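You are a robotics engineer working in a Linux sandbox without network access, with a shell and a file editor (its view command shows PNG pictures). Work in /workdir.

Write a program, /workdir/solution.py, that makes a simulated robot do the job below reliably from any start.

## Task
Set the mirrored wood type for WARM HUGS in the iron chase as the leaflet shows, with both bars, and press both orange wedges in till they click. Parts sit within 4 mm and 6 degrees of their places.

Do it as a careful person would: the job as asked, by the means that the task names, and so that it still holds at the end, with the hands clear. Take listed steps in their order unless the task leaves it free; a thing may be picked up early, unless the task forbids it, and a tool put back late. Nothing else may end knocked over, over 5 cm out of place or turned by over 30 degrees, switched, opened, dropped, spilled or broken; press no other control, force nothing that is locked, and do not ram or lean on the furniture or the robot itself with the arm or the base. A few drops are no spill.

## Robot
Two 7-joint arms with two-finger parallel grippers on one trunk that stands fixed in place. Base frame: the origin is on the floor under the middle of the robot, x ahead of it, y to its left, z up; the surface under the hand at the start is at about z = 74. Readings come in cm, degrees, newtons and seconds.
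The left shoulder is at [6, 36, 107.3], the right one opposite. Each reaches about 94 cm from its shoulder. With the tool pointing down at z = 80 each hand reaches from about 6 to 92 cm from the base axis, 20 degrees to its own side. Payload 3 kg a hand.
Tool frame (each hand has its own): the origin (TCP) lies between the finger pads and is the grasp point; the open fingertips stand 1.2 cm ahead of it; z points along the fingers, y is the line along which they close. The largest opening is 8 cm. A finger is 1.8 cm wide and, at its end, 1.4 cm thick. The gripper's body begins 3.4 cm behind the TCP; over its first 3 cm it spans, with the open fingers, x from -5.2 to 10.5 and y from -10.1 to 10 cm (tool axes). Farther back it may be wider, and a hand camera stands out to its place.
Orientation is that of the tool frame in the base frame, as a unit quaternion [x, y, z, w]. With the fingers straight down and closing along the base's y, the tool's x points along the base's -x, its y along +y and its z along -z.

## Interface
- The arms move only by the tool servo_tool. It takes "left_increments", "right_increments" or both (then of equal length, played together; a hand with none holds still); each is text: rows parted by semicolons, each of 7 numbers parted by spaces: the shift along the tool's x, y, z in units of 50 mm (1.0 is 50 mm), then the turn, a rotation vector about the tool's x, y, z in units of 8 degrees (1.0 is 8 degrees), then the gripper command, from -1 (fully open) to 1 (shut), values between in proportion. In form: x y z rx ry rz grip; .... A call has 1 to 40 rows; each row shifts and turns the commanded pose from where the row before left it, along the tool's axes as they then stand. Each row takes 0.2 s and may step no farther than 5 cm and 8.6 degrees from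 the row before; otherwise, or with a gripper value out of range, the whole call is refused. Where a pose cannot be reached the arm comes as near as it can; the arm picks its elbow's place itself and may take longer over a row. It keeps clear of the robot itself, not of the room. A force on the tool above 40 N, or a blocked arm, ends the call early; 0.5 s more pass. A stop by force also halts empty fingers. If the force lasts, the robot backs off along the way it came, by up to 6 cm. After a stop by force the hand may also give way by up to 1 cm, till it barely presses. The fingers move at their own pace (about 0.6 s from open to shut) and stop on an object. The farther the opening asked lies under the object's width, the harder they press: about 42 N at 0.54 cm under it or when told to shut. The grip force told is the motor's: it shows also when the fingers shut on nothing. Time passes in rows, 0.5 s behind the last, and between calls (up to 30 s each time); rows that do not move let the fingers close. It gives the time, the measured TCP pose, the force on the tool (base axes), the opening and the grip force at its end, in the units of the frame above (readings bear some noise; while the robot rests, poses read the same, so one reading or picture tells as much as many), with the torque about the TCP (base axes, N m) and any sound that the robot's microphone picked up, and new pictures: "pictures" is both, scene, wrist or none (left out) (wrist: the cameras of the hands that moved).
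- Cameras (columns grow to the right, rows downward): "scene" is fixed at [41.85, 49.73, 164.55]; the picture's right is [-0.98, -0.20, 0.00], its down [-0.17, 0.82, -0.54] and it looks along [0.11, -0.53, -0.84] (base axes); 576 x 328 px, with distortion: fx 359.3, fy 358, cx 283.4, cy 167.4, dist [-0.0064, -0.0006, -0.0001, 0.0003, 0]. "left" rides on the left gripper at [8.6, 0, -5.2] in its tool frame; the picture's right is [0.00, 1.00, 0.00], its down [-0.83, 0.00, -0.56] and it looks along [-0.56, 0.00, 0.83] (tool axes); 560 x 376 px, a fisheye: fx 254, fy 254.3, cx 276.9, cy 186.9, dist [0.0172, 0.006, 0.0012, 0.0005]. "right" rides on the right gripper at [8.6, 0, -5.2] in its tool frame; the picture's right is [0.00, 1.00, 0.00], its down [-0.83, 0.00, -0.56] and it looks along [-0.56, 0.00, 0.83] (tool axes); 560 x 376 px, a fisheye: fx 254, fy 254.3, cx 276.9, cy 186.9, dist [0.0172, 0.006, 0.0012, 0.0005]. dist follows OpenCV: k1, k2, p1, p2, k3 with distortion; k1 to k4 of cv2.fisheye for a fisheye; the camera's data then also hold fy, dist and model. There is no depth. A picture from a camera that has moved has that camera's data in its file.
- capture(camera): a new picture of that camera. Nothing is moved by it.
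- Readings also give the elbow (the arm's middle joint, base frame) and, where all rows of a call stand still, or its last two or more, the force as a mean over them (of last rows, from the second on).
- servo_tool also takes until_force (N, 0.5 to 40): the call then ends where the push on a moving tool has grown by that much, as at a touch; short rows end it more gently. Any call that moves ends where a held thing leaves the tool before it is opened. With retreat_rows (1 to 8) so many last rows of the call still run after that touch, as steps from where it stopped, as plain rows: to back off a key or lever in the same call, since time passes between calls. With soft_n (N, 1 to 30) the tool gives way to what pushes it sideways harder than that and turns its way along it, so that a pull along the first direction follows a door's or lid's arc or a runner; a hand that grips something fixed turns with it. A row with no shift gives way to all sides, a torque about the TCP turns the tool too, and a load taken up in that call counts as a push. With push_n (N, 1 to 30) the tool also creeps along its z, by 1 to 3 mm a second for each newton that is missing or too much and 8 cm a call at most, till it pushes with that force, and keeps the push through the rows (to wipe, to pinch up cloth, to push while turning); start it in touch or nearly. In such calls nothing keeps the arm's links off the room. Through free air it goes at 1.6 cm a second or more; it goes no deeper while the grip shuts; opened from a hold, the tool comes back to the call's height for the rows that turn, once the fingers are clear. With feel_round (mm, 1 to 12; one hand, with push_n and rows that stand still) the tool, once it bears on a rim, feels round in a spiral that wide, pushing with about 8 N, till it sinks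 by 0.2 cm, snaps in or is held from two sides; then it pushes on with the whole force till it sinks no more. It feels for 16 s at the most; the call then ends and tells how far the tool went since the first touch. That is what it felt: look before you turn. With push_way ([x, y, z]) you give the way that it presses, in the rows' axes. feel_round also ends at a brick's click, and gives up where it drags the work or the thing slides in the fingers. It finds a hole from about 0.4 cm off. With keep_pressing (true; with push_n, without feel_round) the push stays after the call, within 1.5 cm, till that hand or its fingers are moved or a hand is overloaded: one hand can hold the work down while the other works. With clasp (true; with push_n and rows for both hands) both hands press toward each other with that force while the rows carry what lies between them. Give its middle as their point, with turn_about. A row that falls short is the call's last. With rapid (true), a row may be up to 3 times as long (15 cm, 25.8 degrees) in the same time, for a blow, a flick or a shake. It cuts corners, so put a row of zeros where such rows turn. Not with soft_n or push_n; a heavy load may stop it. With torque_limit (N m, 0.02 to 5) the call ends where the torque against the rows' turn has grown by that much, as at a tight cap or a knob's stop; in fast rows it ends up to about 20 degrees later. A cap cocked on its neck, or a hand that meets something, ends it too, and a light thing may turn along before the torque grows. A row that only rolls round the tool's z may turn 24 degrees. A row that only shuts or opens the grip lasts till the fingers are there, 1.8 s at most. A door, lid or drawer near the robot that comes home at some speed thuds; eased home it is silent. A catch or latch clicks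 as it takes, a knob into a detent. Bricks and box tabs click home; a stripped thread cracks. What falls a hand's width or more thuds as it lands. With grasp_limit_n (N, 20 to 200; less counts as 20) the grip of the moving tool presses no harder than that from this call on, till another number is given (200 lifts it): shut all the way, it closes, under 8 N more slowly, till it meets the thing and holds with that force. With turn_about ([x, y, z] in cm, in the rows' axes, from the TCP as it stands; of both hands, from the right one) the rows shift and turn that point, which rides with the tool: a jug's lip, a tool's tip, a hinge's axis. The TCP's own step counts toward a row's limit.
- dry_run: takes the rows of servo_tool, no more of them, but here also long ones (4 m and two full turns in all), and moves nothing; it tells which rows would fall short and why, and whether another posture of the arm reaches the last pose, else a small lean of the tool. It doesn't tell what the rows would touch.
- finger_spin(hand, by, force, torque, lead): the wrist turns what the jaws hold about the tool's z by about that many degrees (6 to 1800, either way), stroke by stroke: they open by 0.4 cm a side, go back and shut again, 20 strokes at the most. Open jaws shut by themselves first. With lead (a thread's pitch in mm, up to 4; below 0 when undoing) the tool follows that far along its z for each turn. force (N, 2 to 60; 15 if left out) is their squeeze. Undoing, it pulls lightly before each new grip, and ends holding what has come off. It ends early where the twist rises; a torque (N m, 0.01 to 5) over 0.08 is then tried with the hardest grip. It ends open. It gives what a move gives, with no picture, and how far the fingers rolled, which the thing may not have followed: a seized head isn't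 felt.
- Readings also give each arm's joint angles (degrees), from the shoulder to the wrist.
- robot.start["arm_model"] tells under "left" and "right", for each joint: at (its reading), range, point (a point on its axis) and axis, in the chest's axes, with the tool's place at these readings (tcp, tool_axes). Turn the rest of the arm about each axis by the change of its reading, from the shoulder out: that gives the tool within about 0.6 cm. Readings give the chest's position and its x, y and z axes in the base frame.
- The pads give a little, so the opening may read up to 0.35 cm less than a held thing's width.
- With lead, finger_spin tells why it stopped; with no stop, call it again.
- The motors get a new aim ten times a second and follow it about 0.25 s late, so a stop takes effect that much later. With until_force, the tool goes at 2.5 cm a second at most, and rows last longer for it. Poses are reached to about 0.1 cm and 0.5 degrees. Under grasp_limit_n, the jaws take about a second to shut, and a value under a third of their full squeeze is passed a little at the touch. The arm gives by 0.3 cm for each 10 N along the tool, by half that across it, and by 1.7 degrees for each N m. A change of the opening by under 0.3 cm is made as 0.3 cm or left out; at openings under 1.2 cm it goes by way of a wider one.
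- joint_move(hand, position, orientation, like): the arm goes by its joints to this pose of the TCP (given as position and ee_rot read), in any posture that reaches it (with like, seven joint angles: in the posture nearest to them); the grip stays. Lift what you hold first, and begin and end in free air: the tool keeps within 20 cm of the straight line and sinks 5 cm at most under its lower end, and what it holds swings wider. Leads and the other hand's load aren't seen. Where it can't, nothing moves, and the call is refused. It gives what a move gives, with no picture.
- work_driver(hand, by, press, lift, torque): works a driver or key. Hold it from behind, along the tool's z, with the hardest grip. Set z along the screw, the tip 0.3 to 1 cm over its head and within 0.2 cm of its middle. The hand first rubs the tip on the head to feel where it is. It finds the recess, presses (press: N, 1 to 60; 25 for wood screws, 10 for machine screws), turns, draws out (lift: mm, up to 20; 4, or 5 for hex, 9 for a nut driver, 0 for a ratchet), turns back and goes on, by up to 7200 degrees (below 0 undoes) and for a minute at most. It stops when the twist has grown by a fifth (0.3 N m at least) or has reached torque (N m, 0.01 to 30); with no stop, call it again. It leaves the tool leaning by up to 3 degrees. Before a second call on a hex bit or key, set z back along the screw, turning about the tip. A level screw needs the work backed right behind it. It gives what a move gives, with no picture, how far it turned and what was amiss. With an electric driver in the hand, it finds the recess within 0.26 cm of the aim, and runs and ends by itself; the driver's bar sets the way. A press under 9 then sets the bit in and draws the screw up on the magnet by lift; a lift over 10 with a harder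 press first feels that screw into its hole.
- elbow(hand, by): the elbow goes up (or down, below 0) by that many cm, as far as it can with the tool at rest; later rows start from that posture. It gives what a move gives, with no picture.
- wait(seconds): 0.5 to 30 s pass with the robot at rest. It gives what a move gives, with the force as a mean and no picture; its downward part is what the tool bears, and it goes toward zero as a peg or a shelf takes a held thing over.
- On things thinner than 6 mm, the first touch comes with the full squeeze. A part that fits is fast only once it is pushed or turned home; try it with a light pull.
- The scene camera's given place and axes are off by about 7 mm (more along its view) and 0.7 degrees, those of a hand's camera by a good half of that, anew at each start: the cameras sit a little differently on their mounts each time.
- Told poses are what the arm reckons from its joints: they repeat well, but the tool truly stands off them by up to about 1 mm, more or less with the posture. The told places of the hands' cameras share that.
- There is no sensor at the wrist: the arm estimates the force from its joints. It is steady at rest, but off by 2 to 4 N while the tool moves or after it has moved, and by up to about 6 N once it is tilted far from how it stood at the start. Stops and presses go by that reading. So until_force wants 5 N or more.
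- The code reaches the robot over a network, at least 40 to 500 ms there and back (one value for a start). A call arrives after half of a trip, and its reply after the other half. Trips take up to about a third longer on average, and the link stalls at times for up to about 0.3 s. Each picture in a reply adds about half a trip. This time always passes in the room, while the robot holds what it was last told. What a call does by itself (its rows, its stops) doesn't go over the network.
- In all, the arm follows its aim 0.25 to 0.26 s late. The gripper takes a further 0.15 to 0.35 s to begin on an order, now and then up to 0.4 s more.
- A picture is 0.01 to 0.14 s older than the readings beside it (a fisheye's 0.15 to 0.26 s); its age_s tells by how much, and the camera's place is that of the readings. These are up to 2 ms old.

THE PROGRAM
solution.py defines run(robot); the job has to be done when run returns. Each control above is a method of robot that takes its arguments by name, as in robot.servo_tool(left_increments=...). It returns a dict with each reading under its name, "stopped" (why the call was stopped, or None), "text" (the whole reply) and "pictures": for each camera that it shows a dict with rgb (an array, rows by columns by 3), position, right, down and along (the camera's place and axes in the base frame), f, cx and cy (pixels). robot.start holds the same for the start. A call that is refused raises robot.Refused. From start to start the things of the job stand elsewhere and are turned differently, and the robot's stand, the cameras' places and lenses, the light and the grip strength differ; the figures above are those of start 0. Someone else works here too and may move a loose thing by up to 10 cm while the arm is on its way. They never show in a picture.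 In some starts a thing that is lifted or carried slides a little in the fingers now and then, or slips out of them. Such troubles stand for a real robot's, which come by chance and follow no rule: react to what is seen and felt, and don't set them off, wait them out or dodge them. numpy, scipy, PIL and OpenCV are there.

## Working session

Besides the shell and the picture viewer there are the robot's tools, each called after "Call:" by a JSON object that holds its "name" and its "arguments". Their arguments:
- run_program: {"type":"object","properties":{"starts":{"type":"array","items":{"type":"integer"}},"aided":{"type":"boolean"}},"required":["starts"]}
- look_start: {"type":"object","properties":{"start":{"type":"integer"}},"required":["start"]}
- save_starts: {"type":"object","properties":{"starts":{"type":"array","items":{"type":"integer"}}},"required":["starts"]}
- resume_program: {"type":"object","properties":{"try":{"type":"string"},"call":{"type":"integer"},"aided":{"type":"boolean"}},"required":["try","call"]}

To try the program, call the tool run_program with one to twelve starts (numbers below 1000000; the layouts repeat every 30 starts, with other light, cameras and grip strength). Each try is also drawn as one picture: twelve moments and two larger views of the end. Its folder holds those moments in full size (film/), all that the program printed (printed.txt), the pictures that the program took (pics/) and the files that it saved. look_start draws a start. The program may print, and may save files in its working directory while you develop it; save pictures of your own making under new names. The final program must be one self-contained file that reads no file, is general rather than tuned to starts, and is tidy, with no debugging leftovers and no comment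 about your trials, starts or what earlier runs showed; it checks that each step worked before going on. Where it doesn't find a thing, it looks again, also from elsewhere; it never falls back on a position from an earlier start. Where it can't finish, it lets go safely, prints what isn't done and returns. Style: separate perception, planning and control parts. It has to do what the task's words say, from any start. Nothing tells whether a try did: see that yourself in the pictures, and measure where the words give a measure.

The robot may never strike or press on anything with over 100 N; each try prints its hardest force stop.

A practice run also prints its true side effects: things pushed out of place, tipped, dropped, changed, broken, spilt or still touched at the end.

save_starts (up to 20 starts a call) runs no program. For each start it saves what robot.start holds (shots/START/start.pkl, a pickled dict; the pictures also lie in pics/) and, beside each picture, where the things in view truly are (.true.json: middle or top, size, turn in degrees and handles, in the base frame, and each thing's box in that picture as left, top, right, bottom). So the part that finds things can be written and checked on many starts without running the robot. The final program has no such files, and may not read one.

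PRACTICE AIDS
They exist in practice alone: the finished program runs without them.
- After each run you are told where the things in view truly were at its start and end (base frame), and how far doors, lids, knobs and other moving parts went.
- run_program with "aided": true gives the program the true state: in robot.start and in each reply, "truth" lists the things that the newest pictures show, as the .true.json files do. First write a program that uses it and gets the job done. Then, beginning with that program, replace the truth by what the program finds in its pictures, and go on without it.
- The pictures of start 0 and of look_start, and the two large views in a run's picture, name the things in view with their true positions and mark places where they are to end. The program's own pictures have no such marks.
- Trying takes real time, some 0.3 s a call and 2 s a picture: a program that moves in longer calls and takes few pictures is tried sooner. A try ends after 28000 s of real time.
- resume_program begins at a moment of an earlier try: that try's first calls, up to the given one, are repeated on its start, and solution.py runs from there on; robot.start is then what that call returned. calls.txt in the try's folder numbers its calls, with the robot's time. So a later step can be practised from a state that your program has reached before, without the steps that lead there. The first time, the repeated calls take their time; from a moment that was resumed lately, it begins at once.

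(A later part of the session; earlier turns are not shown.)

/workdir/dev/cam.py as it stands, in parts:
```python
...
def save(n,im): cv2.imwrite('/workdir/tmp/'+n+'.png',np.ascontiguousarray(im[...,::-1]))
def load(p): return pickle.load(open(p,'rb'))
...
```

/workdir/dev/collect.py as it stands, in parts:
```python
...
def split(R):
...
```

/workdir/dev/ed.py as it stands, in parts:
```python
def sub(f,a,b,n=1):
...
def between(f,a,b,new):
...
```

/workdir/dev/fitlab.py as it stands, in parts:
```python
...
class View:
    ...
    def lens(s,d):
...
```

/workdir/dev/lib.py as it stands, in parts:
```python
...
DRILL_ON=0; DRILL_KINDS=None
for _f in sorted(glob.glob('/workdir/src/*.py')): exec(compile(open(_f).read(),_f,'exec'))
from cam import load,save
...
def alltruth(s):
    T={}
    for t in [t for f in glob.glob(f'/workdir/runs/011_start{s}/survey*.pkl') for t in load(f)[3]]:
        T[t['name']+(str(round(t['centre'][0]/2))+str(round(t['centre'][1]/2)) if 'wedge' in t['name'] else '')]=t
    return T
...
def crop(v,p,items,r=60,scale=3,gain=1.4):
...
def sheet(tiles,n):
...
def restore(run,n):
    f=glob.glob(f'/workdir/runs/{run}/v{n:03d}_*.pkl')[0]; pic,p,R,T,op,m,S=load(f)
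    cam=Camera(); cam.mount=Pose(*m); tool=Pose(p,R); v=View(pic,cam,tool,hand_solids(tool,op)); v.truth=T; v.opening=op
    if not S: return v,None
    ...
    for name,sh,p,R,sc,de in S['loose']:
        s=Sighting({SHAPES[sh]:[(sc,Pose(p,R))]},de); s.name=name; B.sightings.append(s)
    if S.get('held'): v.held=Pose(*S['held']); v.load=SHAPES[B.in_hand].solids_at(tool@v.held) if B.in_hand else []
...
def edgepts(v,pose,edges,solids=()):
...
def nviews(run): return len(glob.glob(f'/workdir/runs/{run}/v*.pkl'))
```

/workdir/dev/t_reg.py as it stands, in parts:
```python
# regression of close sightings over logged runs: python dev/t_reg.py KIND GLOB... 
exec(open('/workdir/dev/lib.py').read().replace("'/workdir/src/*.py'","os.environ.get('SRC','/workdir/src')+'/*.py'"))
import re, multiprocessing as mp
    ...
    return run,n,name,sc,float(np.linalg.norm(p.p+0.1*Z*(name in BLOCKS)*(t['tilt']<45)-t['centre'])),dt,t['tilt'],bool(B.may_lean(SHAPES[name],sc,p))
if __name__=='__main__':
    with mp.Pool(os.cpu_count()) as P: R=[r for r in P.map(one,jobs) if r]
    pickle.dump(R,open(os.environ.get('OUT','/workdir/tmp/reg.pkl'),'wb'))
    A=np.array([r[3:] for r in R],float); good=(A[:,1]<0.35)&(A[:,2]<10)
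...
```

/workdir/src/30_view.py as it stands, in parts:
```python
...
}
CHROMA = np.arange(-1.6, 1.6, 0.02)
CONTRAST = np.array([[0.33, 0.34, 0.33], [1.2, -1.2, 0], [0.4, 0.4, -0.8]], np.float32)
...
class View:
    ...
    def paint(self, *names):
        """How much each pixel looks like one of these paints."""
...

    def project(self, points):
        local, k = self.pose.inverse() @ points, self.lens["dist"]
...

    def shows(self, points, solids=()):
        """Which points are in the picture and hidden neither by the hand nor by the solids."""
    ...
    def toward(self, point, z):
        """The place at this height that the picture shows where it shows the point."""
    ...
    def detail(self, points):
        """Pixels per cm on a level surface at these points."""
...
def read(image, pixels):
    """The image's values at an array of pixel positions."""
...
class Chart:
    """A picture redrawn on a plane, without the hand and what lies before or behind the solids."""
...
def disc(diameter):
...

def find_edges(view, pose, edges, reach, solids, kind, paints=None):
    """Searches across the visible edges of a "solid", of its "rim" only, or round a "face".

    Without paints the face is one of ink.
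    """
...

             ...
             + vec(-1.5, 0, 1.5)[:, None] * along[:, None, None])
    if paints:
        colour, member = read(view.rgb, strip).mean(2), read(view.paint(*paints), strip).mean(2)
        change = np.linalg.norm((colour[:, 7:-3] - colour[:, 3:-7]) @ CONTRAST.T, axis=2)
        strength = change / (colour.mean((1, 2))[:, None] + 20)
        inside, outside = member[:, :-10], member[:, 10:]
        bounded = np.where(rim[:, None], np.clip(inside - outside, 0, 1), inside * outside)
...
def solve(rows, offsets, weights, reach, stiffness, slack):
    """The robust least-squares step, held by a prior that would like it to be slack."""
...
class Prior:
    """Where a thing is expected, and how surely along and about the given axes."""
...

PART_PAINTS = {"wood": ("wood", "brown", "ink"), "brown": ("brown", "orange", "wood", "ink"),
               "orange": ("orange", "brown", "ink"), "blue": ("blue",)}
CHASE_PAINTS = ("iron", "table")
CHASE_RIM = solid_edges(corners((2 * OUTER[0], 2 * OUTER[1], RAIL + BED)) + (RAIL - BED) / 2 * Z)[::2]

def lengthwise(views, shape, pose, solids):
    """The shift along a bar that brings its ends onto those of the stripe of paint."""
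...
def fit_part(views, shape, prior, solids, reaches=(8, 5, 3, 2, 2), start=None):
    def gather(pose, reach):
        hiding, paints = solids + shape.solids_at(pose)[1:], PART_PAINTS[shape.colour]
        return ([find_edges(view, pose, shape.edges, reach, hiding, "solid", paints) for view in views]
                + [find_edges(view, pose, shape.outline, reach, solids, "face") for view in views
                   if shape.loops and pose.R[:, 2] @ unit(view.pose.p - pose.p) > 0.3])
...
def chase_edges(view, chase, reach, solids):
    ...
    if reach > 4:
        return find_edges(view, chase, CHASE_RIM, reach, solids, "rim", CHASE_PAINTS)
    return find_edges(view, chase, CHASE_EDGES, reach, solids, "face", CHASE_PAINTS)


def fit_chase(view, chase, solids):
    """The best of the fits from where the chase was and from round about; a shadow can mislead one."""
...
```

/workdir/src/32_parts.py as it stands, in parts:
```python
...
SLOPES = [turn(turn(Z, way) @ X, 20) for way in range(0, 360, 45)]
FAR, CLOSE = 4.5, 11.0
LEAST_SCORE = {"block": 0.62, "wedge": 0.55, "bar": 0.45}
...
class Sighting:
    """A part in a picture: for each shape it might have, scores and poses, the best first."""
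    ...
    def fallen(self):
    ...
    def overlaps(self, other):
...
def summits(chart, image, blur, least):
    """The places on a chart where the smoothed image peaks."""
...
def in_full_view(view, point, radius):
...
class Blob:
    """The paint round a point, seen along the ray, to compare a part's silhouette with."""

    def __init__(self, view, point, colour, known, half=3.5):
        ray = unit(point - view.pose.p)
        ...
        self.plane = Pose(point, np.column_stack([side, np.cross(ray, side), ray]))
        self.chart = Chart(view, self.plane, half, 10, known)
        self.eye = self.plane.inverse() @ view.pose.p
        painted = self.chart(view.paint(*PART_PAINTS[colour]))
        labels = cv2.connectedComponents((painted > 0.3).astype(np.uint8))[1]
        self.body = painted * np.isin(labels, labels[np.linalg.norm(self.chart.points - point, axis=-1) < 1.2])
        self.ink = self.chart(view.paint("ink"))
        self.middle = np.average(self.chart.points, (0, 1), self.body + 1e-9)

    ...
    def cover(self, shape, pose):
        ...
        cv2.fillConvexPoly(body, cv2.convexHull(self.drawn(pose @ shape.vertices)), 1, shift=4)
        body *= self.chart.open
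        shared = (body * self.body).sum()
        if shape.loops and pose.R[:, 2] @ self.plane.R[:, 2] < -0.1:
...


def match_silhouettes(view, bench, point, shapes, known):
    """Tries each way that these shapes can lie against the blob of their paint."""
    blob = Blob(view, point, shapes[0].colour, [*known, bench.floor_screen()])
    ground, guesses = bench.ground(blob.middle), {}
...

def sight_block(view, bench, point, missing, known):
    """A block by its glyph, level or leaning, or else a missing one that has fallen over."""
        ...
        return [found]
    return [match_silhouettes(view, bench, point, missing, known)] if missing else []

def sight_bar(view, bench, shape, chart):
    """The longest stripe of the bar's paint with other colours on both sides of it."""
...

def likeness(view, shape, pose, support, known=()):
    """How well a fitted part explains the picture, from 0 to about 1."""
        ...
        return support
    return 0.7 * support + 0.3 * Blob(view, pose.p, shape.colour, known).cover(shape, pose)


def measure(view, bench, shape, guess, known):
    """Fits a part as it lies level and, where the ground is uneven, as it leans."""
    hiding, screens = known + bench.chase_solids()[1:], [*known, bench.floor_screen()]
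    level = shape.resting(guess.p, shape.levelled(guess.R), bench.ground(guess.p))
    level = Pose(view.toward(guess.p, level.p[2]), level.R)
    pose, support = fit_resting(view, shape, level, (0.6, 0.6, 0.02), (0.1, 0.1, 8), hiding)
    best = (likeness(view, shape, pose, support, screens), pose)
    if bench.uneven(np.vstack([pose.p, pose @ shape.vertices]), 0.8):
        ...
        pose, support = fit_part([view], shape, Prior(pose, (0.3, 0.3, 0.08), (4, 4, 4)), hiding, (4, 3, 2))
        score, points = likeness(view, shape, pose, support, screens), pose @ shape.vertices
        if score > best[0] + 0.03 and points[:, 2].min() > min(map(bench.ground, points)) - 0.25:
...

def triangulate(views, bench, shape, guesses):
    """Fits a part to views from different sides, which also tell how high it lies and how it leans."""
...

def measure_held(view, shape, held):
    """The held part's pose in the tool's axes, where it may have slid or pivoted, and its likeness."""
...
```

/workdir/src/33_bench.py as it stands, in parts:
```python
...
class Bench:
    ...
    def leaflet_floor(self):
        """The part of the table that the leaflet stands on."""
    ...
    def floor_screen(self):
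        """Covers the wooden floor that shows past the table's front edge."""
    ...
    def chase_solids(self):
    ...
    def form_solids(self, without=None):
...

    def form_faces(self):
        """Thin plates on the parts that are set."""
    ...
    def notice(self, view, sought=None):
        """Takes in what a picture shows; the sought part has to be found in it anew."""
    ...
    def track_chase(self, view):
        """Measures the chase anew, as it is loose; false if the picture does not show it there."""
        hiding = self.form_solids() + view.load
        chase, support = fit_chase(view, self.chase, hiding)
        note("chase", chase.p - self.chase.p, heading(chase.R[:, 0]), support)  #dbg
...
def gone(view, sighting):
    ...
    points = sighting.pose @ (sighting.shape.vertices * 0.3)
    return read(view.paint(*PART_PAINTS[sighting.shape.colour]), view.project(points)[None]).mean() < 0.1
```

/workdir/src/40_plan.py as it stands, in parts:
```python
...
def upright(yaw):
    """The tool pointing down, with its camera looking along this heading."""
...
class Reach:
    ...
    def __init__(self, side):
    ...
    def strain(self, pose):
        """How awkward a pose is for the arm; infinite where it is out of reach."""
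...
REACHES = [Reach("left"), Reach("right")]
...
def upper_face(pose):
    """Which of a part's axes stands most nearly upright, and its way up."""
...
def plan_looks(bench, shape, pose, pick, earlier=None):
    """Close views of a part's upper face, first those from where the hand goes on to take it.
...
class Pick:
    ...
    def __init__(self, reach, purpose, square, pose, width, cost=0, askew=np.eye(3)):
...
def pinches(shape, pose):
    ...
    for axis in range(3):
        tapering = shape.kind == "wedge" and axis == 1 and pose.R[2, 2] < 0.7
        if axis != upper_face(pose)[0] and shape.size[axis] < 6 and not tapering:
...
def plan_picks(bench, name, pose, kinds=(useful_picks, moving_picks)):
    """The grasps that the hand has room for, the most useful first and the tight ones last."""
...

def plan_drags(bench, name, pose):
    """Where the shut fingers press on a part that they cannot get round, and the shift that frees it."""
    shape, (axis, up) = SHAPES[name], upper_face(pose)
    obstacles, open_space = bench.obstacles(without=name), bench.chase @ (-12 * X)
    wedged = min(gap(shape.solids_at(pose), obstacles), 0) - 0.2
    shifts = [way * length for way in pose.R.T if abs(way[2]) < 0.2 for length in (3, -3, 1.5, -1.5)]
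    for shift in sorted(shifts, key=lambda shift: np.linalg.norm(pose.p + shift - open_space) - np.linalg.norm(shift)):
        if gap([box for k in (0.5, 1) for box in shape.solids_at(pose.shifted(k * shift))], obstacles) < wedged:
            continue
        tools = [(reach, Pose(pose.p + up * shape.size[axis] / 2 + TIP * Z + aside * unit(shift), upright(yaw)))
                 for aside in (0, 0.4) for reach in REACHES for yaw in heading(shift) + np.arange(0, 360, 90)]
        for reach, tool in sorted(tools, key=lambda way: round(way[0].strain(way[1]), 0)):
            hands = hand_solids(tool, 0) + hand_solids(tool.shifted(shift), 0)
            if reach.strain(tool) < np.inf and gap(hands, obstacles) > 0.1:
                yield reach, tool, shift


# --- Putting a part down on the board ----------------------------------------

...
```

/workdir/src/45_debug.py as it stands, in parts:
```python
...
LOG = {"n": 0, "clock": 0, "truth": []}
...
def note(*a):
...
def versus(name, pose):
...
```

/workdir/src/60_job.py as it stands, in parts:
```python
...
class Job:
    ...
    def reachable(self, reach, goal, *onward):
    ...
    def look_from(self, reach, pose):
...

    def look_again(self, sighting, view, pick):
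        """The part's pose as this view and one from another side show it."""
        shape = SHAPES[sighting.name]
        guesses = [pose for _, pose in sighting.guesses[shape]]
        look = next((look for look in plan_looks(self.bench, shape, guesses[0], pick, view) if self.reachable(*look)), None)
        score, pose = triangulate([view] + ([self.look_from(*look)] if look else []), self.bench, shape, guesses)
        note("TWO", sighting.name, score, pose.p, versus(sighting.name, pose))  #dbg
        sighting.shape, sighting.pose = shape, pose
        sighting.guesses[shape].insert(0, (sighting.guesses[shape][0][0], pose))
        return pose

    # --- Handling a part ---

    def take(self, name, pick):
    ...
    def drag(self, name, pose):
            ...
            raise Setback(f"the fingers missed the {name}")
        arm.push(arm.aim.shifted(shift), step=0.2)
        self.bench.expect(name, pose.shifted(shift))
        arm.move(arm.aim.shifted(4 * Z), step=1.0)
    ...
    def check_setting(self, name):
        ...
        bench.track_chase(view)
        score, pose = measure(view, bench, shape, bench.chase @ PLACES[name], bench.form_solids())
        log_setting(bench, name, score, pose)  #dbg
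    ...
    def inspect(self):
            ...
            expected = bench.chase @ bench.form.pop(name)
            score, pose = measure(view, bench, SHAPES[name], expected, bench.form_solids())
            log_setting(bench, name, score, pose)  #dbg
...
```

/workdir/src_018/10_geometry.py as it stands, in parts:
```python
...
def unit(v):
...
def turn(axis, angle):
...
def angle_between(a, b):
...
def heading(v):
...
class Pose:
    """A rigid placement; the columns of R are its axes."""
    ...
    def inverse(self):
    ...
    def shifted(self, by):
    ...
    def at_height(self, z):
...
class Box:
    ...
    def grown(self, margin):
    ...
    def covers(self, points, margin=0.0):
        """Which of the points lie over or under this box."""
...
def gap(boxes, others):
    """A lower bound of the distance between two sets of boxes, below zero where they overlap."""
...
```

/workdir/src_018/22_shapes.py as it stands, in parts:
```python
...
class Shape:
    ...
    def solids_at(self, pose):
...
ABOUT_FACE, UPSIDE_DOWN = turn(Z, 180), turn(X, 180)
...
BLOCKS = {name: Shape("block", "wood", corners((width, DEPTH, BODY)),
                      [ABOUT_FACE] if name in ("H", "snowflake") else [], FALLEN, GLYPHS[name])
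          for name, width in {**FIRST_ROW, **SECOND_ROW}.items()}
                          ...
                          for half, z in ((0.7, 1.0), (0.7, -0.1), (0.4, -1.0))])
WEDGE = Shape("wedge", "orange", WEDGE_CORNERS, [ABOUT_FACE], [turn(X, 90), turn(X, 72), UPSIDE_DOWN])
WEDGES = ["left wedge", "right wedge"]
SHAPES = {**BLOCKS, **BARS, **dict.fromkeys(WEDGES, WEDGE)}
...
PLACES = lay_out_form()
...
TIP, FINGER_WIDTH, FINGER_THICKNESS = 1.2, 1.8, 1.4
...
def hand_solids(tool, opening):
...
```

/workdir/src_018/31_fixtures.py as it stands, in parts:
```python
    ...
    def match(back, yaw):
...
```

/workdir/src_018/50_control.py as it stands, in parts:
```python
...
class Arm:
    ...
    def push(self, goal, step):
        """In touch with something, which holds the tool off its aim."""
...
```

```bash
cd /workdir && cp -r src src_019 && python - <<'E'
exec(open('dev/ed.py').read())
sub('22_shapes.py','[turn(X, 90), turn(X, 72), UPSIDE_DOWN])','[turn(X, 90), turn(X, 72), turn(Y, 90), UPSIDE_DOWN])')
# paints
sub('30_view.py','''PART_PAINTS = {"wood": ("wood", "brown", "ink"), "brown": ("brown", "orange", "wood", "ink"),
               "orange": ("orange", "brown", "ink"), "blue": ("blue",)}
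CHASE_PAINTS = ("iron", "table")
''','')
sub('30_view.py','''CHROMA = np.arange''','''# The paints that a thing of each colour shows in, with its edges, glare and shade.
SURFACES = {"wood": ("wood", "brown", "ink"), "brown": ("brown", "orange", "wood", "ink"),
            "orange": ("orange", "brown", "ink"), "blue": ("blue",), "iron": ("iron", "table")}
CHROMA = np.arange''')
sub('30_view.py','''    def project(self, points):''','''    def surface(self, colour):
        """How much each pixel looks like a thing of this colour; orange is told from type by its core."""
        if colour not in self.painted:
            self.painted[colour] = self.paint(*SURFACES[colour])
            if colour == "orange":
                core = cv2.erode((self.paint("orange") > 0.2).astype(np.uint8), disc(5))
                self.painted[colour] = self.painted[colour] * cv2.dilate(core, disc(11))
        return self.painted[colour]

    def project(self, points):''')
sub('30_view.py','solids, kind, paints=None):','solids, kind, colour=None):')
sub('30_view.py','Without paints the face','Without a colour the face')
sub('30_view.py','''    if paints:
        colour, member = read(view.rgb, strip).mean(2), read(view.paint(*paints), strip).mean(2)
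        change = np.linalg.norm((colour[:, 7:-3] - colour[:, 3:-7]) @ CONTRAST.T, axis=2)
        strength = change / (colour.mean((1, 2))[:, None] + 20)
''','''    if colour:
        rgb, member = read(view.rgb, strip).mean(2), read(view.surface(colour), strip).mean(2)
        change = np.linalg.norm((rgb[:, 7:-3] - rgb[:, 3:-7]) @ CONTRAST.T, axis=2)
        strength = change / (rgb.mean((1, 2))[:, None] + 20)
''')
sub('30_view.py','''        hiding, paints = solids + shape.solids_at(pose)[1:], PART_PAINTS[shape.colour]
        return ([find_edges(view, pose, shape.edges, reach, hiding, "solid", paints) for view in views]
''','''        hiding = solids + shape.solids_at(pose)[1:]
        return ([find_edges(view, pose, shape.edges, reach, hiding, "solid", shape.colour) for view in views]
''')
sub('30_view.py','CHASE_PAINTS)','"iron")',2)
sub('33_bench.py','view.paint(*PART_PAINTS[sighting.shape.colour])','view.surface(sighting.shape.colour)')
sub('33_bench.py','''    def form_faces(self):''','''    def hiding(self):
        """What can stand between a camera and a part in the chase."""
        return self.form_solids() + self.chase_solids()[1:]

    def lookalikes(self, colour):
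        """The floor and the set parts whose paint could be taken for this colour."""
        alike = ("wood", "brown", "orange") if colour in ("wood", "brown") else (colour,)
        return [self.floor_screen()] + [box.grown(0.1) for name, pose in self.form.items() if SHAPES[name].colour in alike
                                        for box in SHAPES[name].solids_at(self.chase @ pose)]

    def form_faces(self):''')
sub('33_bench.py','''        hiding = self.form_solids() + view.load
        chase, support = fit_chase(view, self.chase, hiding)''','''        chase, support = fit_chase(view, self.chase, self.form_solids() + view.load)''')

sub('32_parts.py','''    def __init__(self, view, point, colour, known, half=3.5):''','''    def __init__(self, view, point, colour, bench=None):''')
sub('32_parts.py','''        self.chart = Chart(view, self.plane, half, 10, known)
''','''        self.chart = Chart(view, self.plane, 3.5, 10, bench.lookalikes(colour) if bench else ())
''')
sub('32_parts.py','''self.chart(view.paint(*PART_PAINTS[colour]))''','''self.chart(view.surface(colour))''')
sub('32_parts.py','''        self.ink = self.chart(view.paint("ink"))
''','''        self.ink = self.chart(view.paint("ink")) * (colour == "wood")
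        self.open = self.chart.open & ((painted > 0.5) | view.shows(self.chart.points, bench.hiding() if bench else ()))
''')
sub('32_parts.py','''        body *= self.chart.open
''','''        body *= self.open
''')
sub('32_parts.py','''def match_silhouettes(view, bench, point, shapes, known):''','''def match_silhouettes(view, bench, point, shapes):''')
sub('32_parts.py','''shapes[0].colour, [*known, bench.floor_screen()])''','''shapes[0].colour, bench)''')
sub('32_parts.py','def sight_block(view, bench, point, missing, known):','def sight_block(view, bench, point, missing):')
sub('32_parts.py','point, missing, known)] if','point, missing)] if')
sub('32_parts.py','def likeness(view, shape, pose, support, known=()):','def likeness(view, shape, pose, support, bench=None):')
sub('32_parts.py','shape.colour, known).cover','shape.colour, bench).cover')
sub('32_parts.py','def measure(view, bench, shape, guess, known):','def measure(view, bench, shape, guess):')
sub('32_parts.py','''    hiding, screens = known + bench.chase_solids()[1:], [*known, bench.floor_screen()]
    level =''','''    hiding = bench.hiding()
    level =''')
sub('32_parts.py','likeness(view, shape, pose, support, screens), pose)','likeness(view, shape, pose, support, bench), pose)')
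sub('32_parts.py','likeness(view, shape, pose, support, screens), pose @','likeness(view, shape, pose, support, bench), pose @')
between('32_parts.py','def triangulate(','def measure_held(','''def tumbled_guesses(views, bench, shape, point):
    """Of all the ways a part can be turned, those whose silhouettes fit the views best."""
    for _ in range(2):
        blobs = [Blob(view, point, shape.colour, bench) for view in views]
        rays = [unit(blob.middle - view.pose.p) for blob, view in zip(blobs, views)]
        across = [np.eye(3) - np.outer(ray, ray) for ray in rays]
        misses = sum(matrix @ (blob.middle - point) for matrix, blob in zip(across, blobs))
        point = point + np.linalg.solve(sum(across) + 0.02 * np.eye(3), misses)
    poses = [Pose(point - sunk * Z, R) for sunk in (0, 0.5) for R in TUMBLES]
    return sorted(poses, key=lambda pose: -sum(blob.cover(shape, pose) for blob in blobs))[:12]


def triangulate(views, bench, shape, guess):
    """Fits a part to views from different sides, which also tell how high it lies and how it leans."""
    hiding = bench.hiding()

    def refined(pose, shift, tilt):
        pose, support = fit_part(views, shape, Prior(pose, shift, tilt), hiding, (4, 3, 2))
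        sunk = gap(shape.solids_at(pose), [bench.table, bench.board, *bench.chase_solids(), *hiding]) < -0.4
        return np.mean([likeness(view, shape, pose, support, bench) for view in views]) - 0.5 * sunk, pose

    score, pose = refined(guess, (0.3, 0.3, 0.02), (0.1, 0.1, 8))
    best = (score + 0.03, pose)
    starts = [Pose(views[0].toward(guess.p, guess.p[2] + rise), guess.R @ turn(X, roll))
              for rise in (0, -0.8, 0.8, 1.6, 2.4) for roll in ((0, 45, 90, 135) if shape.kind == "bar" else [0])]
    if shape.kind != "bar" and score < 0.8:
        starts += tumbled_guesses(views, bench, shape, guess.p)
    for pose in starts:
        pose, _ = fit_part(views, shape, Prior(pose, (0.8, 0.8, 0.8), (15, 15, 15)), hiding, (14, 9, 5, 3))
        if shape.kind == "bar":
            pose = pose.shifted(lengthwise(views, shape, pose, hiding))
        best = min(best, refined(pose, (0.3, 0.3, 0.3), (8, 8, 8)), key=by_score)
    return best


def examine(view, bench, sighting):
    """The sighting with its likeliest guesses fitted to the picture."""
    ranked = sorted(((score, shape, pose) for shape, found in sighting.guesses.items() for score, pose in found),
                    key=by_score)
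    guesses = {}
    for _, shape, pose in ranked[:10]:
        guesses.setdefault(shape, []).append(measure(view, bench, shape, pose))
    return Sighting(guesses, sighting.detail, 0.15 if sighting.fallen() else 0.05)


def sight_parts(view, bench, shapes, missing):
    """What the picture shows of the loose parts, measured where they are close."""
    def table_chart(masks):
        chart = Chart(view, bench.table.pose.at_height(bench.height + 2), bench.table.size[:2] / 2, 3, masks)
        chart.open &= (view.detail(chart.points) > FAR) & ~bench.leaflet_floor().covers(chart.points)
        return chart

    charts = {colour: table_chart(bench.lookalikes(colour)) for colour in {shape.colour for shape in shapes}}
    found = [s for shape in shapes if shape.kind == "bar" for s in sight_bar(view, bench, shape, charts[shape.colour])]
    if chart := charts.get("orange"):
        found += [match_silhouettes(view, bench, point, [WEDGE])
                  for point in summits(chart, chart(view.paint("orange")), 0.8, 0.25) if in_full_view(view, point, 2)]
    if chart := charts.get("wood"):
        inked = table_chart(bench.form_faces())(view.paint("ink"))
        wooden = inked + chart(0.4 * view.paint("brown") + 0.3 * view.paint("wood"))
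        found += [s for point in summits(chart, wooden, 1, 0.15) if in_full_view(view, point, 2.3)
                  for s in sight_block(view, bench, point, missing)]
    kept = []
    for sighting in sorted(found, key=lambda s: 0.3 * s.fallen() - s.score):
        if sighting.score > 0.45 and not any(sighting.overlaps(other) for other in kept):
            sighting.detail = float(view.detail(sighting.pose.p))
            sighting = examine(view, bench, sighting) if sighting.detail > CLOSE else sighting
            if sighting.score > LEAST_SCORE[sighting.shape.kind] - 0.25 * (sighting.shape is WEDGE):
                kept.append(sighting)
    return kept


''')
sub('32_parts.py','''FAR, CLOSE =''','''TUMBLES = Rotation.from_quat(np.random.default_rng(0).normal(size=(1200, 4))).as_matrix()
FAR, CLOSE =''')
sub('60_job.py','bench.chase @ PLACES[name], bench.form_solids())','bench.chase @ PLACES[name])')
sub('60_job.py','expected, bench.form_solids())','expected)')
between('60_job.py','    def look_again(','    # --- Handling a part','''    def look_again(self, sighting, view, pick):
        """The part's pose as this view and one from another side show it."""
        shape = SHAPES[sighting.name]
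        score, pose = sighting.guesses[shape][0]
        looks = (look for look in plan_looks(self.bench, shape, pose, pick, view) if self.reachable(*look))
        views = [view] + [self.look_from(*look) for look in itertools.islice(looks, 1)]
        fit_score, pose = triangulate(views, self.bench, shape, pose)
        note("TWO", sighting.name, fit_score, pose.p, versus(sighting.name, pose))  #dbg
        sighting.shape, sighting.pose = shape, pose
        sighting.guesses[shape].insert(0, (score, pose))
        return pose

''')
sub('40_plan.py','axis == 1 and pose.R[2, 2] < 0.7','axis == 1 and pose.R[2, 2] < -0.5')
E
grep -n "PART_PAINTS" src/*.py; time python dev/t_reg.py wedge '017*' '018*' '019*'
```

```text
182 good 157 none 1 bad with 2nd look 24 bad unflagged 0 good flagged 74 score pct [0.53 0.6  0.7  0.79] err [0.08 0.14 0.24]
   019_start35 110 right wedge 0.00 err 9.00 dtilt 9 tilt 9
real	1m17.161s
user	2m27.780s
sys	0m0.349s
```

```bash
cd /workdir && python - <<'E'
exec(open('/workdir/dev/lib.py').read())
R=pickle.load(open('tmp/reg.pkl','rb')); R=[r for r in R if r[0].startswith('017') and r[4]<.35]
R.sort(key=lambda r:r[3]); tiles=[]
for r in R[:20:2]:
    v,B=restore(r[0],r[1]); B.notice(v,sought=r[2]); s=B.sighting(r[2]); p=s.pose
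    pose,sup=fit_part([v],WEDGE,Prior(p,(.01,)*3,(.1,)*3),B.hiding(),(2,))
    b=Blob(v,p.p,'orange',B)
    print(r[:2],'%.2f sup %.2f cover %.2f'%(s.score,sup,b.cover(WEDGE,p)),b.open.mean(),b.chart.open.mean())
    a=crop(v,p.p,[(edgepts(v,p,WEDGE.edges),(0,255,0))],r=45,scale=3)
    v.lens=dict(v.lens); v.lens['rgb']=(np.dstack([v.paint('orange'),v.surface('orange'),v.paint('brown')])*180).astype(np.uint8)
    tiles.append(np.vstack([a,crop(v,p.p,[],r=45,scale=3)]))
save('a',sheet(tiles,5))
E
```

```text
('017_start44', 90) 0.34 sup 0.28 cover 0.46 1.0 1.0
('017_start36', 87) 0.55 sup 0.56 cover 0.53 1.0 1.0
('017_start49', 89) 0.61 sup 0.68 cover 0.44 1.0 1.0
('017_start43', 99) 0.63 sup 0.64 cover 0.59 1.0 1.0
('017_start36', 94) 0.63 sup 0.64 cover 0.61 1.0 1.0
('017_start38', 80) 0.68 sup 0.66 cover 0.73 1.0 1.0
('017_start33', 100) 0.69 sup 0.69 cover 0.68 1.0 1.0
('017_start40', 84) 0.70 sup 0.71 cover 0.68 1.0 1.0
('017_start43', 90) 0.70 sup 0.71 cover 0.68 1.0 1.0
('017_start36', 92) 0.71 sup 0.71 cover 0.70 1.0 1.0
```

View /workdir/tmp/a.png

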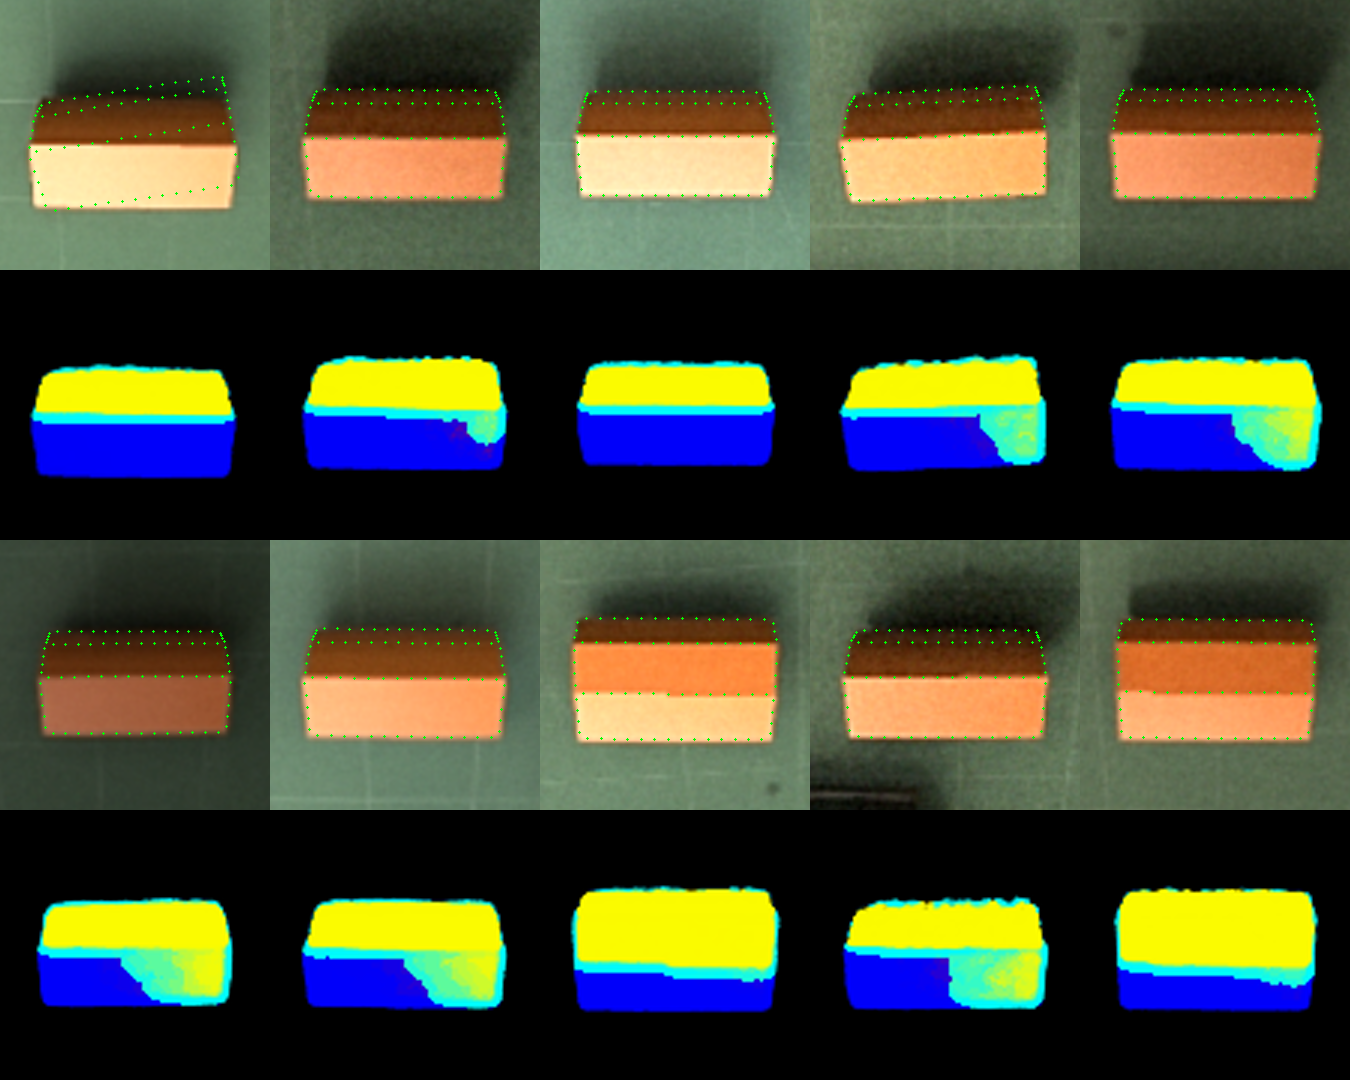

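```bash
cd /workdir && python - <<'E'
exec(open('dev/ed.py').read())
sub('30_view.py','''cv2.erode((self.paint("orange") > 0.2).astype(np.uint8), disc(5))''','''cv2.erode((self.paint("orange", "brown") > 0.4).astype(np.uint8), disc(7))''')
sub('30_view.py','''cv2.dilate(core, disc(11))''','''cv2.dilate(core, disc(13))''')
sub('30_view.py','''this colour; orange is told from type by its core.''','''this colour; the fringes of inked type are no wedge.''')
sub('33_bench.py','''        alike = ("wood", "brown", "orange") if colour in ("wood", "brown") else (colour,)
''','''        alike = {"blue": ["blue"], "orange": ["orange", "brown"]}.get(colour, ["wood", "brown", "orange"])
''')
E
time python dev/t_reg.py wedge '017*' '018*' '019*'
cat > dev/t_two.py <<'E'
exec(open('/workdir/dev/lib.py').read())
cases=[('018_start50',[124,126,139,140]),('019_start56',[89,91,94,104,121,122]),('019_start30',[107,109,112,122,173,174]),('019_start30',[178,181,182]),('019_start32',[123,125,126]),('019_start35',[112,114,115])]
name='right wedge'
for run,ns in cases:
    for n in ns:
        v,B=restore(run,n); B.notice(v,sought=name); s=B.sighting(name); LOG['truth']=v.truth
        if not s: print(run,n,'none'); continue
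        sc,g=s.guesses[WEDGE][0]; print(run,n,'single %.2f'%sc,versus(name,g))
        k=0
        for m in ns:
            w,_=restore(run,m); a=angle_between(v.pose.p-g.p,w.pose.p-g.p)
            if a<28 or k>1: continue
            k+=1; t=time.time(); sc,p=triangulate([v,w],B,WEDGE,g)
            print('       +',m,'par %.0f'%a,'%.2f'%sc,versus(name,p),'%.1fs'%(time.time()-t))
E
python dev/t_two.py
```

```text
182 good 155 none 0 bad with 2nd look 27 bad unflagged 0 good flagged 27 score pct [0.68 0.72 0.85 0.87] err [0.07 0.13 0.25]
018_start50 124 single 0.54 vs truth [-0.03  0.65 -0.61] yaw -1.5 tilt 7/24
       + 126 par 74 0.58 vs truth [ 0.07 -0.05 -0.01] yaw -0.9 tilt 24/24 2.4s
       + 139 par 74 0.56 vs truth [-0.   -0.01  0.43] yaw -1.9 tilt 9/24 2.4s
018_start50 126 single 0.66 vs truth [0.19 0.46 0.49] yaw -62.1 tilt 94/24
       + 124 par 80 0.59 vs truth [ 0.07 -0.05 -0.02] yaw -1.0 tilt 24/24 2.4s
       + 140 par 79 0.62 vs truth [ 0.04  0.21 -0.22] yaw -1.6 tilt 21/24 2.5s
018_start50 139 single 0.63 vs truth [ 0.03 -0.25  0.07] yaw -3.9 tilt 10/24
       + 124 par 78 0.60 vs truth [-0.01  0.1   0.43] yaw -0.9 tilt 19/24 2.5s
       + 140 par 71 0.53 vs truth [ 0.07 -0.08  0.08] yaw -0.8 tilt 22/24 2.5s
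018_start50 140 single 0.71 vs truth [-0.2  -0.1   0.12] yaw -2.6 tilt 18/24
       + 126 par 77 0.65 vs truth [-0.01 -0.24 -0.37] yaw -0.6 tilt 24/24 2.5s
       + 139 par 72 0.54 vs truth [ 0.07 -0.03  0.04] yaw -0.3 tilt 23/24 2.5s
019_start56 89 single 0.70 vs truth [0.09 0.08 0.03] yaw 27.3 tilt 90/90
       + 91 par 34 0.71 vs truth [0.07 0.06 0.04] yaw 78.6 tilt 90/90 2.5s
       + 94 par 73 0.71 vs truth [-0.04 -0.06  0.19] yaw 24.0 tilt 91/90 2.6s
019_start56 91 single 0.57 vs truth [0.09 0.23 0.03] yaw -53.7 tilt 90/90
       + 89 par 33 0.60 vs truth [-0.14  0.02  0.05] yaw -44.9 tilt 89/90 2.6s
       + 94 par 76 0.63 vs truth [-0.01  0.03  0.16] yaw -14.8 tilt 89/90 2.5s
019_start56 94 single 0.58 vs truth [-0.22 -1.12 -0.53] yaw 13.8 tilt 9/90
       + 89 par 70 0.71 vs truth [-0.08 -0.15  0.31] yaw -33.4 tilt 90/90 2.5s
       + 91 par 72 0.63 vs truth [-0.01  0.03  0.16] yaw -14.2 tilt 89/90 2.4s
019_start56 104 single 0.49 vs truth [ 0.18  1.27 -1.08] yaw 5.2 tilt 72/90
       + 94 par 69 0.63 vs truth [-0.01 -0.03  0.19] yaw -49.1 tilt 90/90 2.5s
       + 121 par 71 0.66 vs truth [-0.   -0.01  0.16] yaw -40.5 tilt 90/90 2.5s
019_start56 121 single 0.60 vs truth [-0.15 -0.58 -0.35] yaw 11.9 tilt 9/90
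       + 89 par 73 0.74 vs truth [-0.02 -0.03  0.16] yaw 48.1 tilt 91/90 2.4s
       + 91 par 74 0.66 vs truth [ 0.   -0.01  0.15] yaw -77.5 tilt 90/90 2.3s
019_start56 122 single 0.47 vs truth [-0.09  0.41  0.03] yaw 74.0 tilt 90/90
       + 94 par 78 0.61 vs truth [-0.01 -0.02  0.17] yaw 9.6 tilt 90/90 2.5s
       + 121 par 79 0.63 vs truth [-0.01 -0.02  0.15] yaw -77.6 tilt 90/90 2.5s
019_start30 107 single 0.66 vs truth [-0.28  0.12  0.38] yaw -11.4 tilt 73/73
       + 109 par 35 0.69 vs truth [ 0.05 -0.03 -0.04] yaw 0.9 tilt 72/73 2.6s
       + 122 par 61 0.67 vs truth [-0.   -0.03 -0.01] yaw -0.1 tilt 72/73 2.6s
019_start30 109 single 0.51 vs truth [ 1.23  0.11 -1.54] yaw -4.6 tilt 72/73
       + 107 par 30 0.68 vs truth [ 0.05 -0.02 -0.05] yaw 0.9 tilt 73/73 2.6s
       + 173 par 41 0.65 vs truth [-0.04 -0.09  0.03] yaw -0.3 tilt 73/73 2.6s
019_start30 112 single 0.61 vs truth [ 1.64 -0.26 -1.51] yaw -2.0 tilt 87/73
       + 122 par 33 0.63 vs truth [-0.02 -0.07  0.03] yaw -0.6 tilt 72/73 2.5s
       + 173 par 48 0.64 vs truth [-0.02 -0.06  0.04] yaw -0.4 tilt 73/73 2.7s
019_start30 122 single 0.43 vs truth [ 0.31  1.66 -1.53] yaw 1.4 tilt 90/73
       + 107 par 52 0.67 vs truth [-0.   -0.04 -0.01] yaw -0.1 tilt 72/73 2.7s
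       + 112 par 32 0.63 vs truth [-0.02 -0.07  0.03] yaw -0.7 tilt 72/73 2.5s
019_start30 173 single 0.40 vs truth [ 0.07  0.56 -0.46] yaw 1.2 tilt 105/73
       + 107 par 68 0.67 vs truth [-0.01 -0.01  0.01] yaw -0.4 tilt 73/73 2.7s
       + 109 par 44 0.65 vs truth [-0.04 -0.09  0.03] yaw -0.3 tilt 73/73 2.7s
019_start30 174 single 0.44 vs truth [ 0.63 -1.94 -1.53] yaw -7.3 tilt 90/73
       + 107 par 30 0.67 vs truth [-0.09  0.04  0.15] yaw -0.0 tilt 72/73 2.7s
       + 109 par 55 0.55 vs truth [ 0.04 -0.17  0.16] yaw -0.4 tilt 135/73 2.7s
019_start30 178 single 0.64 vs truth [ 0.79 -0.19 -1.34] yaw 2.6 tilt 72/51
       + 181 par 65 0.70 vs truth [-0.04  0.    0.02] yaw -0.5 tilt 51/51 2.6s
       + 182 par 32 0.77 vs truth [-0.03 -0.01  0.06] yaw 0.0 tilt 50/51 2.7s
019_start30 181 single 0.59 vs truth [-0.19  0.96 -1.09] yaw -0.7 tilt 83/51
       + 178 par 67 0.71 vs truth [-0.04  0.    0.02] yaw -0.5 tilt 51/51 2.7s
       + 182 par 75 0.80 vs truth [-0.03 -0.03  0.06] yaw -0.0 tilt 51/51 2.7s
019_start30 182 single 0.88 vs truth [-0.02 -0.05  0.03] yaw 0.1 tilt 51/51
       + 178 par 35 0.80 vs truth [-0.03 -0.03  0.04] yaw -0.1 tilt 51/51 2.7s
       + 181 par 81 0.83 vs truth [-0.03 -0.05  0.04] yaw 0.0 tilt 51/51 2.5s
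019_start32 123 single 0.69 vs truth [-0.02  0.08 -0.06] yaw 5.6 tilt 14/23
       + 125 par 43 0.74 vs truth [-0.08  0.05  0.07] yaw 0.0 tilt 23/23 2.7s
019_start32 125 single 0.71 vs truth [-0.03  0.21  0.22] yaw -2.3 tilt 13/23
       + 123 par 44 0.73 vs truth [-0.08  0.05  0.07] yaw -0.0 tilt 23/23 2.6s
       + 126 par 49 0.69 vs truth [-0.08  0.04  0.04] yaw 0.1 tilt 23/23 2.6s
019_start32 126 single 0.60 vs truth [ 0.87 -0.1  -0.95] yaw 13.8 tilt 82/23
       + 125 par 45 0.58 vs truth [-0.06  0.13  0.22] yaw 0.9 tilt 142/23 2.5s
019_start35 112 single 0.82 vs truth [-0.23  0.18  0.36] yaw -1.9 tilt 36/36
       + 114 par 47 0.84 vs truth [-0.03  0.03  0.11] yaw -0.1 tilt 36/36 2.7s
       + 115 par 68 0.80 vs truth [0.01 0.01 0.05] yaw 0.1 tilt 36/36 2.6s
019_start35 114 single 0.80 vs truth [ 4.11  2.77 -0.02] yaw 66.0 tilt 180/0
019_start35 115 single 0.61 vs truth [-0.2   0.66 -1.02] yaw 0.1 tilt 90/36
       + 112 par 62 0.80 vs truth [0.01 0.01 0.05] yaw 0.2 tilt 36/36 2.5s
real	1m17.128s
user	2m29.164s
sys	0m0.392s
```

```bash
cd /workdir && cat > dev/t_false.py <<'E'
# all sightings in all views that match no true thing
exec(open('/workdir/dev/lib.py').read().replace("'/workdir/src/*.py'","os.environ.get('SRC','/workdir/src')+'/*.py'"))
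import multiprocessing as mp
cv2.setNumThreads(1)
step=int(sys.argv[1]); jobs=[(r.split('/')[-1],n) for g in sys.argv[2:] for r in sorted(glob.glob('/workdir/runs/'+g)) for n in range(27,nviews(r.split('/')[-1])+1,step)]
def one(job):
    v,B=restore(*job)
    if not B or not v.truth or B.in_hand: return []
    names=[k for k in PLACES if k not in B.form]
    standing={s.name for s in B.sightings if not s.fallen()}
    F=sight_parts(v,B,list(dict.fromkeys(SHAPES[k] for k in names)),[BLOCKS[n] for n in names if n in BLOCKS and n not in standing]); out=[]
    for s in F:
        word={'block':'block','wedge':'wedge','bar':'reglet' if s.shape.colour=='brown' else 'stick'}[s.shape.kind]
        d=min([np.linalg.norm(s.pose.p-t['centre']) for t in v.truth if word in t['name']],default=99)
        out.append((job,word,s.score,s.detail,d,B.chase.inverse()@s.pose.p))
    return out
if __name__=='__main__':
    with mp.Pool(2) as P: R=[r for rs in P.map(one,jobs) for r in rs]
    print(len(jobs),'views',len(R),'sightings')
    for r in R:
        if r[4]>(3.5 if r[1] in('reglet','stick') else 2.2): print(*r[0],r[1],'%.2f det %.1f d %.1f'%r[2:5],r[5])
E
time python dev/t_false.py 3 '019*' | head -70
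```

```text
296 views 333 sightings
019_start30 123 wedge 0.62 det 7.4 d 2.4 [-3.76 -5.09  0.7 ]
019_start30 126 wedge 0.56 det 15.2 d 2.3 [-3.01 -3.85  0.69]
019_start30 129 wedge 0.69 det 6.0 d 2.4 [-3.27 -5.07  1.  ]
019_start30 141 wedge 0.66 det 6.1 d 2.2 [-4.13 -5.07  0.7 ]
019_start30 174 wedge 0.44 det 13.4 d 2.5 [-4.12 -5.52  0.7 ]
019_start35 45 wedge 0.55 det 5.6 d 18.6 [-3.62 38.96 -0.35]
019_start35 114 wedge 0.80 det 6.2 d 5.0 [-0.76  7.01  0.99]
019_start56 90 wedge 0.77 det 6.2 d 8.3 [3.41 5.49 0.69]
019_start56 90 wedge 0.73 det 6.6 d 4.7 [-0.57  6.29  0.99]
019_start56 105 wedge 0.77 det 6.4 d 5.2 [-0.5   7.34  0.99]
019_start56 132 wedge 0.76 det 6.9 d 5.4 [-0.46  7.49  0.69]
019_start56 156 wedge 0.81 det 7.7 d 5.1 [-0.97  7.69  0.69]
019_start56 237 wedge 0.74 det 6.4 d 5.3 [-0.51  7.44  0.99]
019_start56 264 wedge 0.83 det 5.8 d 5.3 [-0.56  7.46  0.99]
019_start56 270 wedge 0.76 det 6.2 d 4.1 [-0.86  5.23  1.79]
real	1m21.721s
user	2m35.441s
sys	0m0.487s
```

```bash
cd /workdir && python - <<'E'
exec(open('dev/ed.py').read())
between('33_bench.py','    def lookalikes(','    def form_faces(','''    def lookalikes(self, colour, view):
        """The floor and the set parts that could be taken for this colour; from afar, inked type looks orange."""
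        alike = ["blue"] if colour == "blue" else ["brown", "orange", "wood"]
        if colour == "orange" and view.detail(self.chase.p) > CLOSE - 1:
            alike.remove("wood")
        return [self.floor_screen()] + [box.grown(0.1) for name, pose in self.form.items() if SHAPES[name].colour in alike
                                        for box in SHAPES[name].solids_at(self.chase @ pose)]

''')
sub('32_parts.py','bench.lookalikes(colour)','bench.lookalikes(colour, view)',2)
sub('60_job.py','''        arm.push(arm.aim.shifted(shift), step=0.2)
''','''        arm.push(arm.aim.shifted(-0.2 * Z), step=0.1)
        arm.push(arm.aim.shifted(shift), step=0.2)
''')
between('40_plan.py','def plan_drags(','# --- Putting a part down on the board','''def plan_drags(bench, name, pose):
    """Where the shut fingers press on a part that they cannot get round, and the shift that frees it."""
    shape, (axis, up) = SHAPES[name], upper_face(pose)
    obstacles, top = bench.obstacles(without=name), pose.p + up * shape.size[axis] / 2
    wedged = min(gap(shape.solids_at(pose), obstacles), 0) - 0.2
    for length, way, sign in itertools.product((1.5, 3), pose.R.T[::-1], (1, -1)):
        shift = length * sign * way
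        swept = [box for share in (0.5, 1) for box in shape.solids_at(pose.shifted(share * shift))]
        if abs(way[2]) > 0.2 or gap(swept, obstacles) < wedged or not any(plan_picks(bench, name, pose.shifted(shift))):
            continue
        for ahead, reach, yaw in itertools.product((0, 0.4), REACHES, range(0, 360, 90)):
            tool = Pose(top + TIP * Z + ahead * unit(shift), upright(heading(shift) + yaw))
            if reach.strain(tool) < 6 and gap(hand_solids(tool, 0) + hand_solids(tool.shifted(shift), 0), obstacles) > 0.1:
                yield reach, tool, shift * 1.2


''')
E
time python dev/t_false.py 3 '019*56' '019*35'| head -70; time python dev/t_reg.py wedge '018*' '019*'
cat > dev/t_drag.py <<'E'
exec(open('/workdir/dev/lib.py').read())
import re
for run in sorted(glob.glob('/workdir/runs/019*'))+['/workdir/runs/018_start57']:
    L=open(run+'/log.txt').read().split('\n'); run=run.split('/')[-1]; vs=[]; k=0
    for l in L:
        m=re.match(r'\s*[\d.]+ view (\d+)',l)
        if m: vs.append(int(m[1]))
        m=re.match(r'\s*[\d.]+ (DRAG) (reglet|foot stick)',l) or re.match(r'\s*[\d.]+ (SETBACK) (reglet|foot stick) there is no way',l)
        if not m: continue
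        k+=1
        if k not in (1,2,7) and not (run.endswith('57') and vs[-1]==138): continue
        name=m[2]; v,B=restore(run,vs[-2]); w,_=restore(run,vs[-1]); B.notice(v,sought=name); s=B.sighting(name); LOG['truth']=v.truth
        if not s: continue
        sc,p=triangulate([v,w],B,SHAPES[name],s.pose); t=time.time()
        print(run,vs[-1],name,B.chase.inverse()@p.p,versus(name,p),'pick',any(plan_picks(B,name,p)),[(r.side,sh) for r,tool,sh in itertools.islice(plan_drags(B,name,p),1)],'%.1fs'%(time.time()-t))
E
python dev/t_drag.py
```

```text
126 views 116 sightings
019_start35 45 wedge 0.55 det 5.6 d 18.6 [-3.62 38.96 -0.35]
102 good 76 none 0 bad with 2nd look 26 bad unflagged 0 good flagged 17 score pct [0.65 0.7  0.82 0.87] err [0.08 0.13 0.27]
019_start31 48 reglet [-3.95 -0.08  0.6 ] vs truth [ 0.04  0.03 -0.04] yaw -0.3 tilt 90/90 pick False [('left', array([ 1.8 , -0.04, -0.  ]))] 1.6s
019_start31 50 reglet [-3.57 -0.08  0.62] vs truth [ 0.01  0.03 -0.01] yaw -0.2 tilt 90/90 pick False [('left', array([ 1.8 , -0.04, -0.  ]))] 1.4s
019_start31 97 foot stick [-8.17 -0.84  0.22] vs truth [ 0.05  0.07 -0.03] yaw -0.1 tilt 90/90 pick False [('left', array([ 0.12, -3.6 ,  0.  ]))] 6.0s
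019_start32 86 foot stick [-3.8   0.56  0.97] vs truth [ 0.07  0.1  -0.22] yaw -0.6 tilt 90/90 pick False [] 2.7s
019_start32 88 foot stick [-3.81  0.49  1.32] vs truth [0.05 0.03 0.13] yaw -1.0 tilt 88/90 pick False [] 2.0s
019_start35 79 foot stick [-8.04  0.86  0.16] vs truth [ 0.08 -0.14  0.02] yaw -0.2 tilt 90/90 pick False [('left', array([-3.6 ,  0.01, -0.  ]))] 6.0s
019_start35 80 foot stick [-8.03  1.07  0.17] vs truth [0.09 0.07 0.03] yaw -0.3 tilt 90/90 pick False [('left', array([-3.6 ,  0.02, -0.  ]))] 6.1s
019_start37 50 reglet [0.03 0.49 1.28] vs truth [0.1  0.03 0.15] yaw -0.5 tilt 92/90 pick False [('left', array([-1.79,  0.14,  0.05]))] 1.4s
018_start57 52 reglet [ 3.3  -4.34  3.32] vs truth [ 0.03 -0.02  0.08] yaw -0.9 tilt 2/0 pick True [('left', array([-1.8 ,  0.03,  0.06]))] 0.0s
018_start57 135 reglet [ 3.38 -4.07  3.09] vs truth [ 0.11 -0.14 -0.15] yaw -0.4 tilt 2/0 pick True [('left', array([-1.8 ,  0.01, -0.05]))] 0.0s
018_start57 138 reglet [ 9.96 -4.48 -0.01] vs truth [ 0.19  0.06 -0.26] yaw -0.4 tilt 88/90 pick False [] 3.3s
real	0m30.986s
user	0m55.718s
sys	0m0.253s

real	0m51.697s
user	1m36.000s
sys	0m0.225s
```

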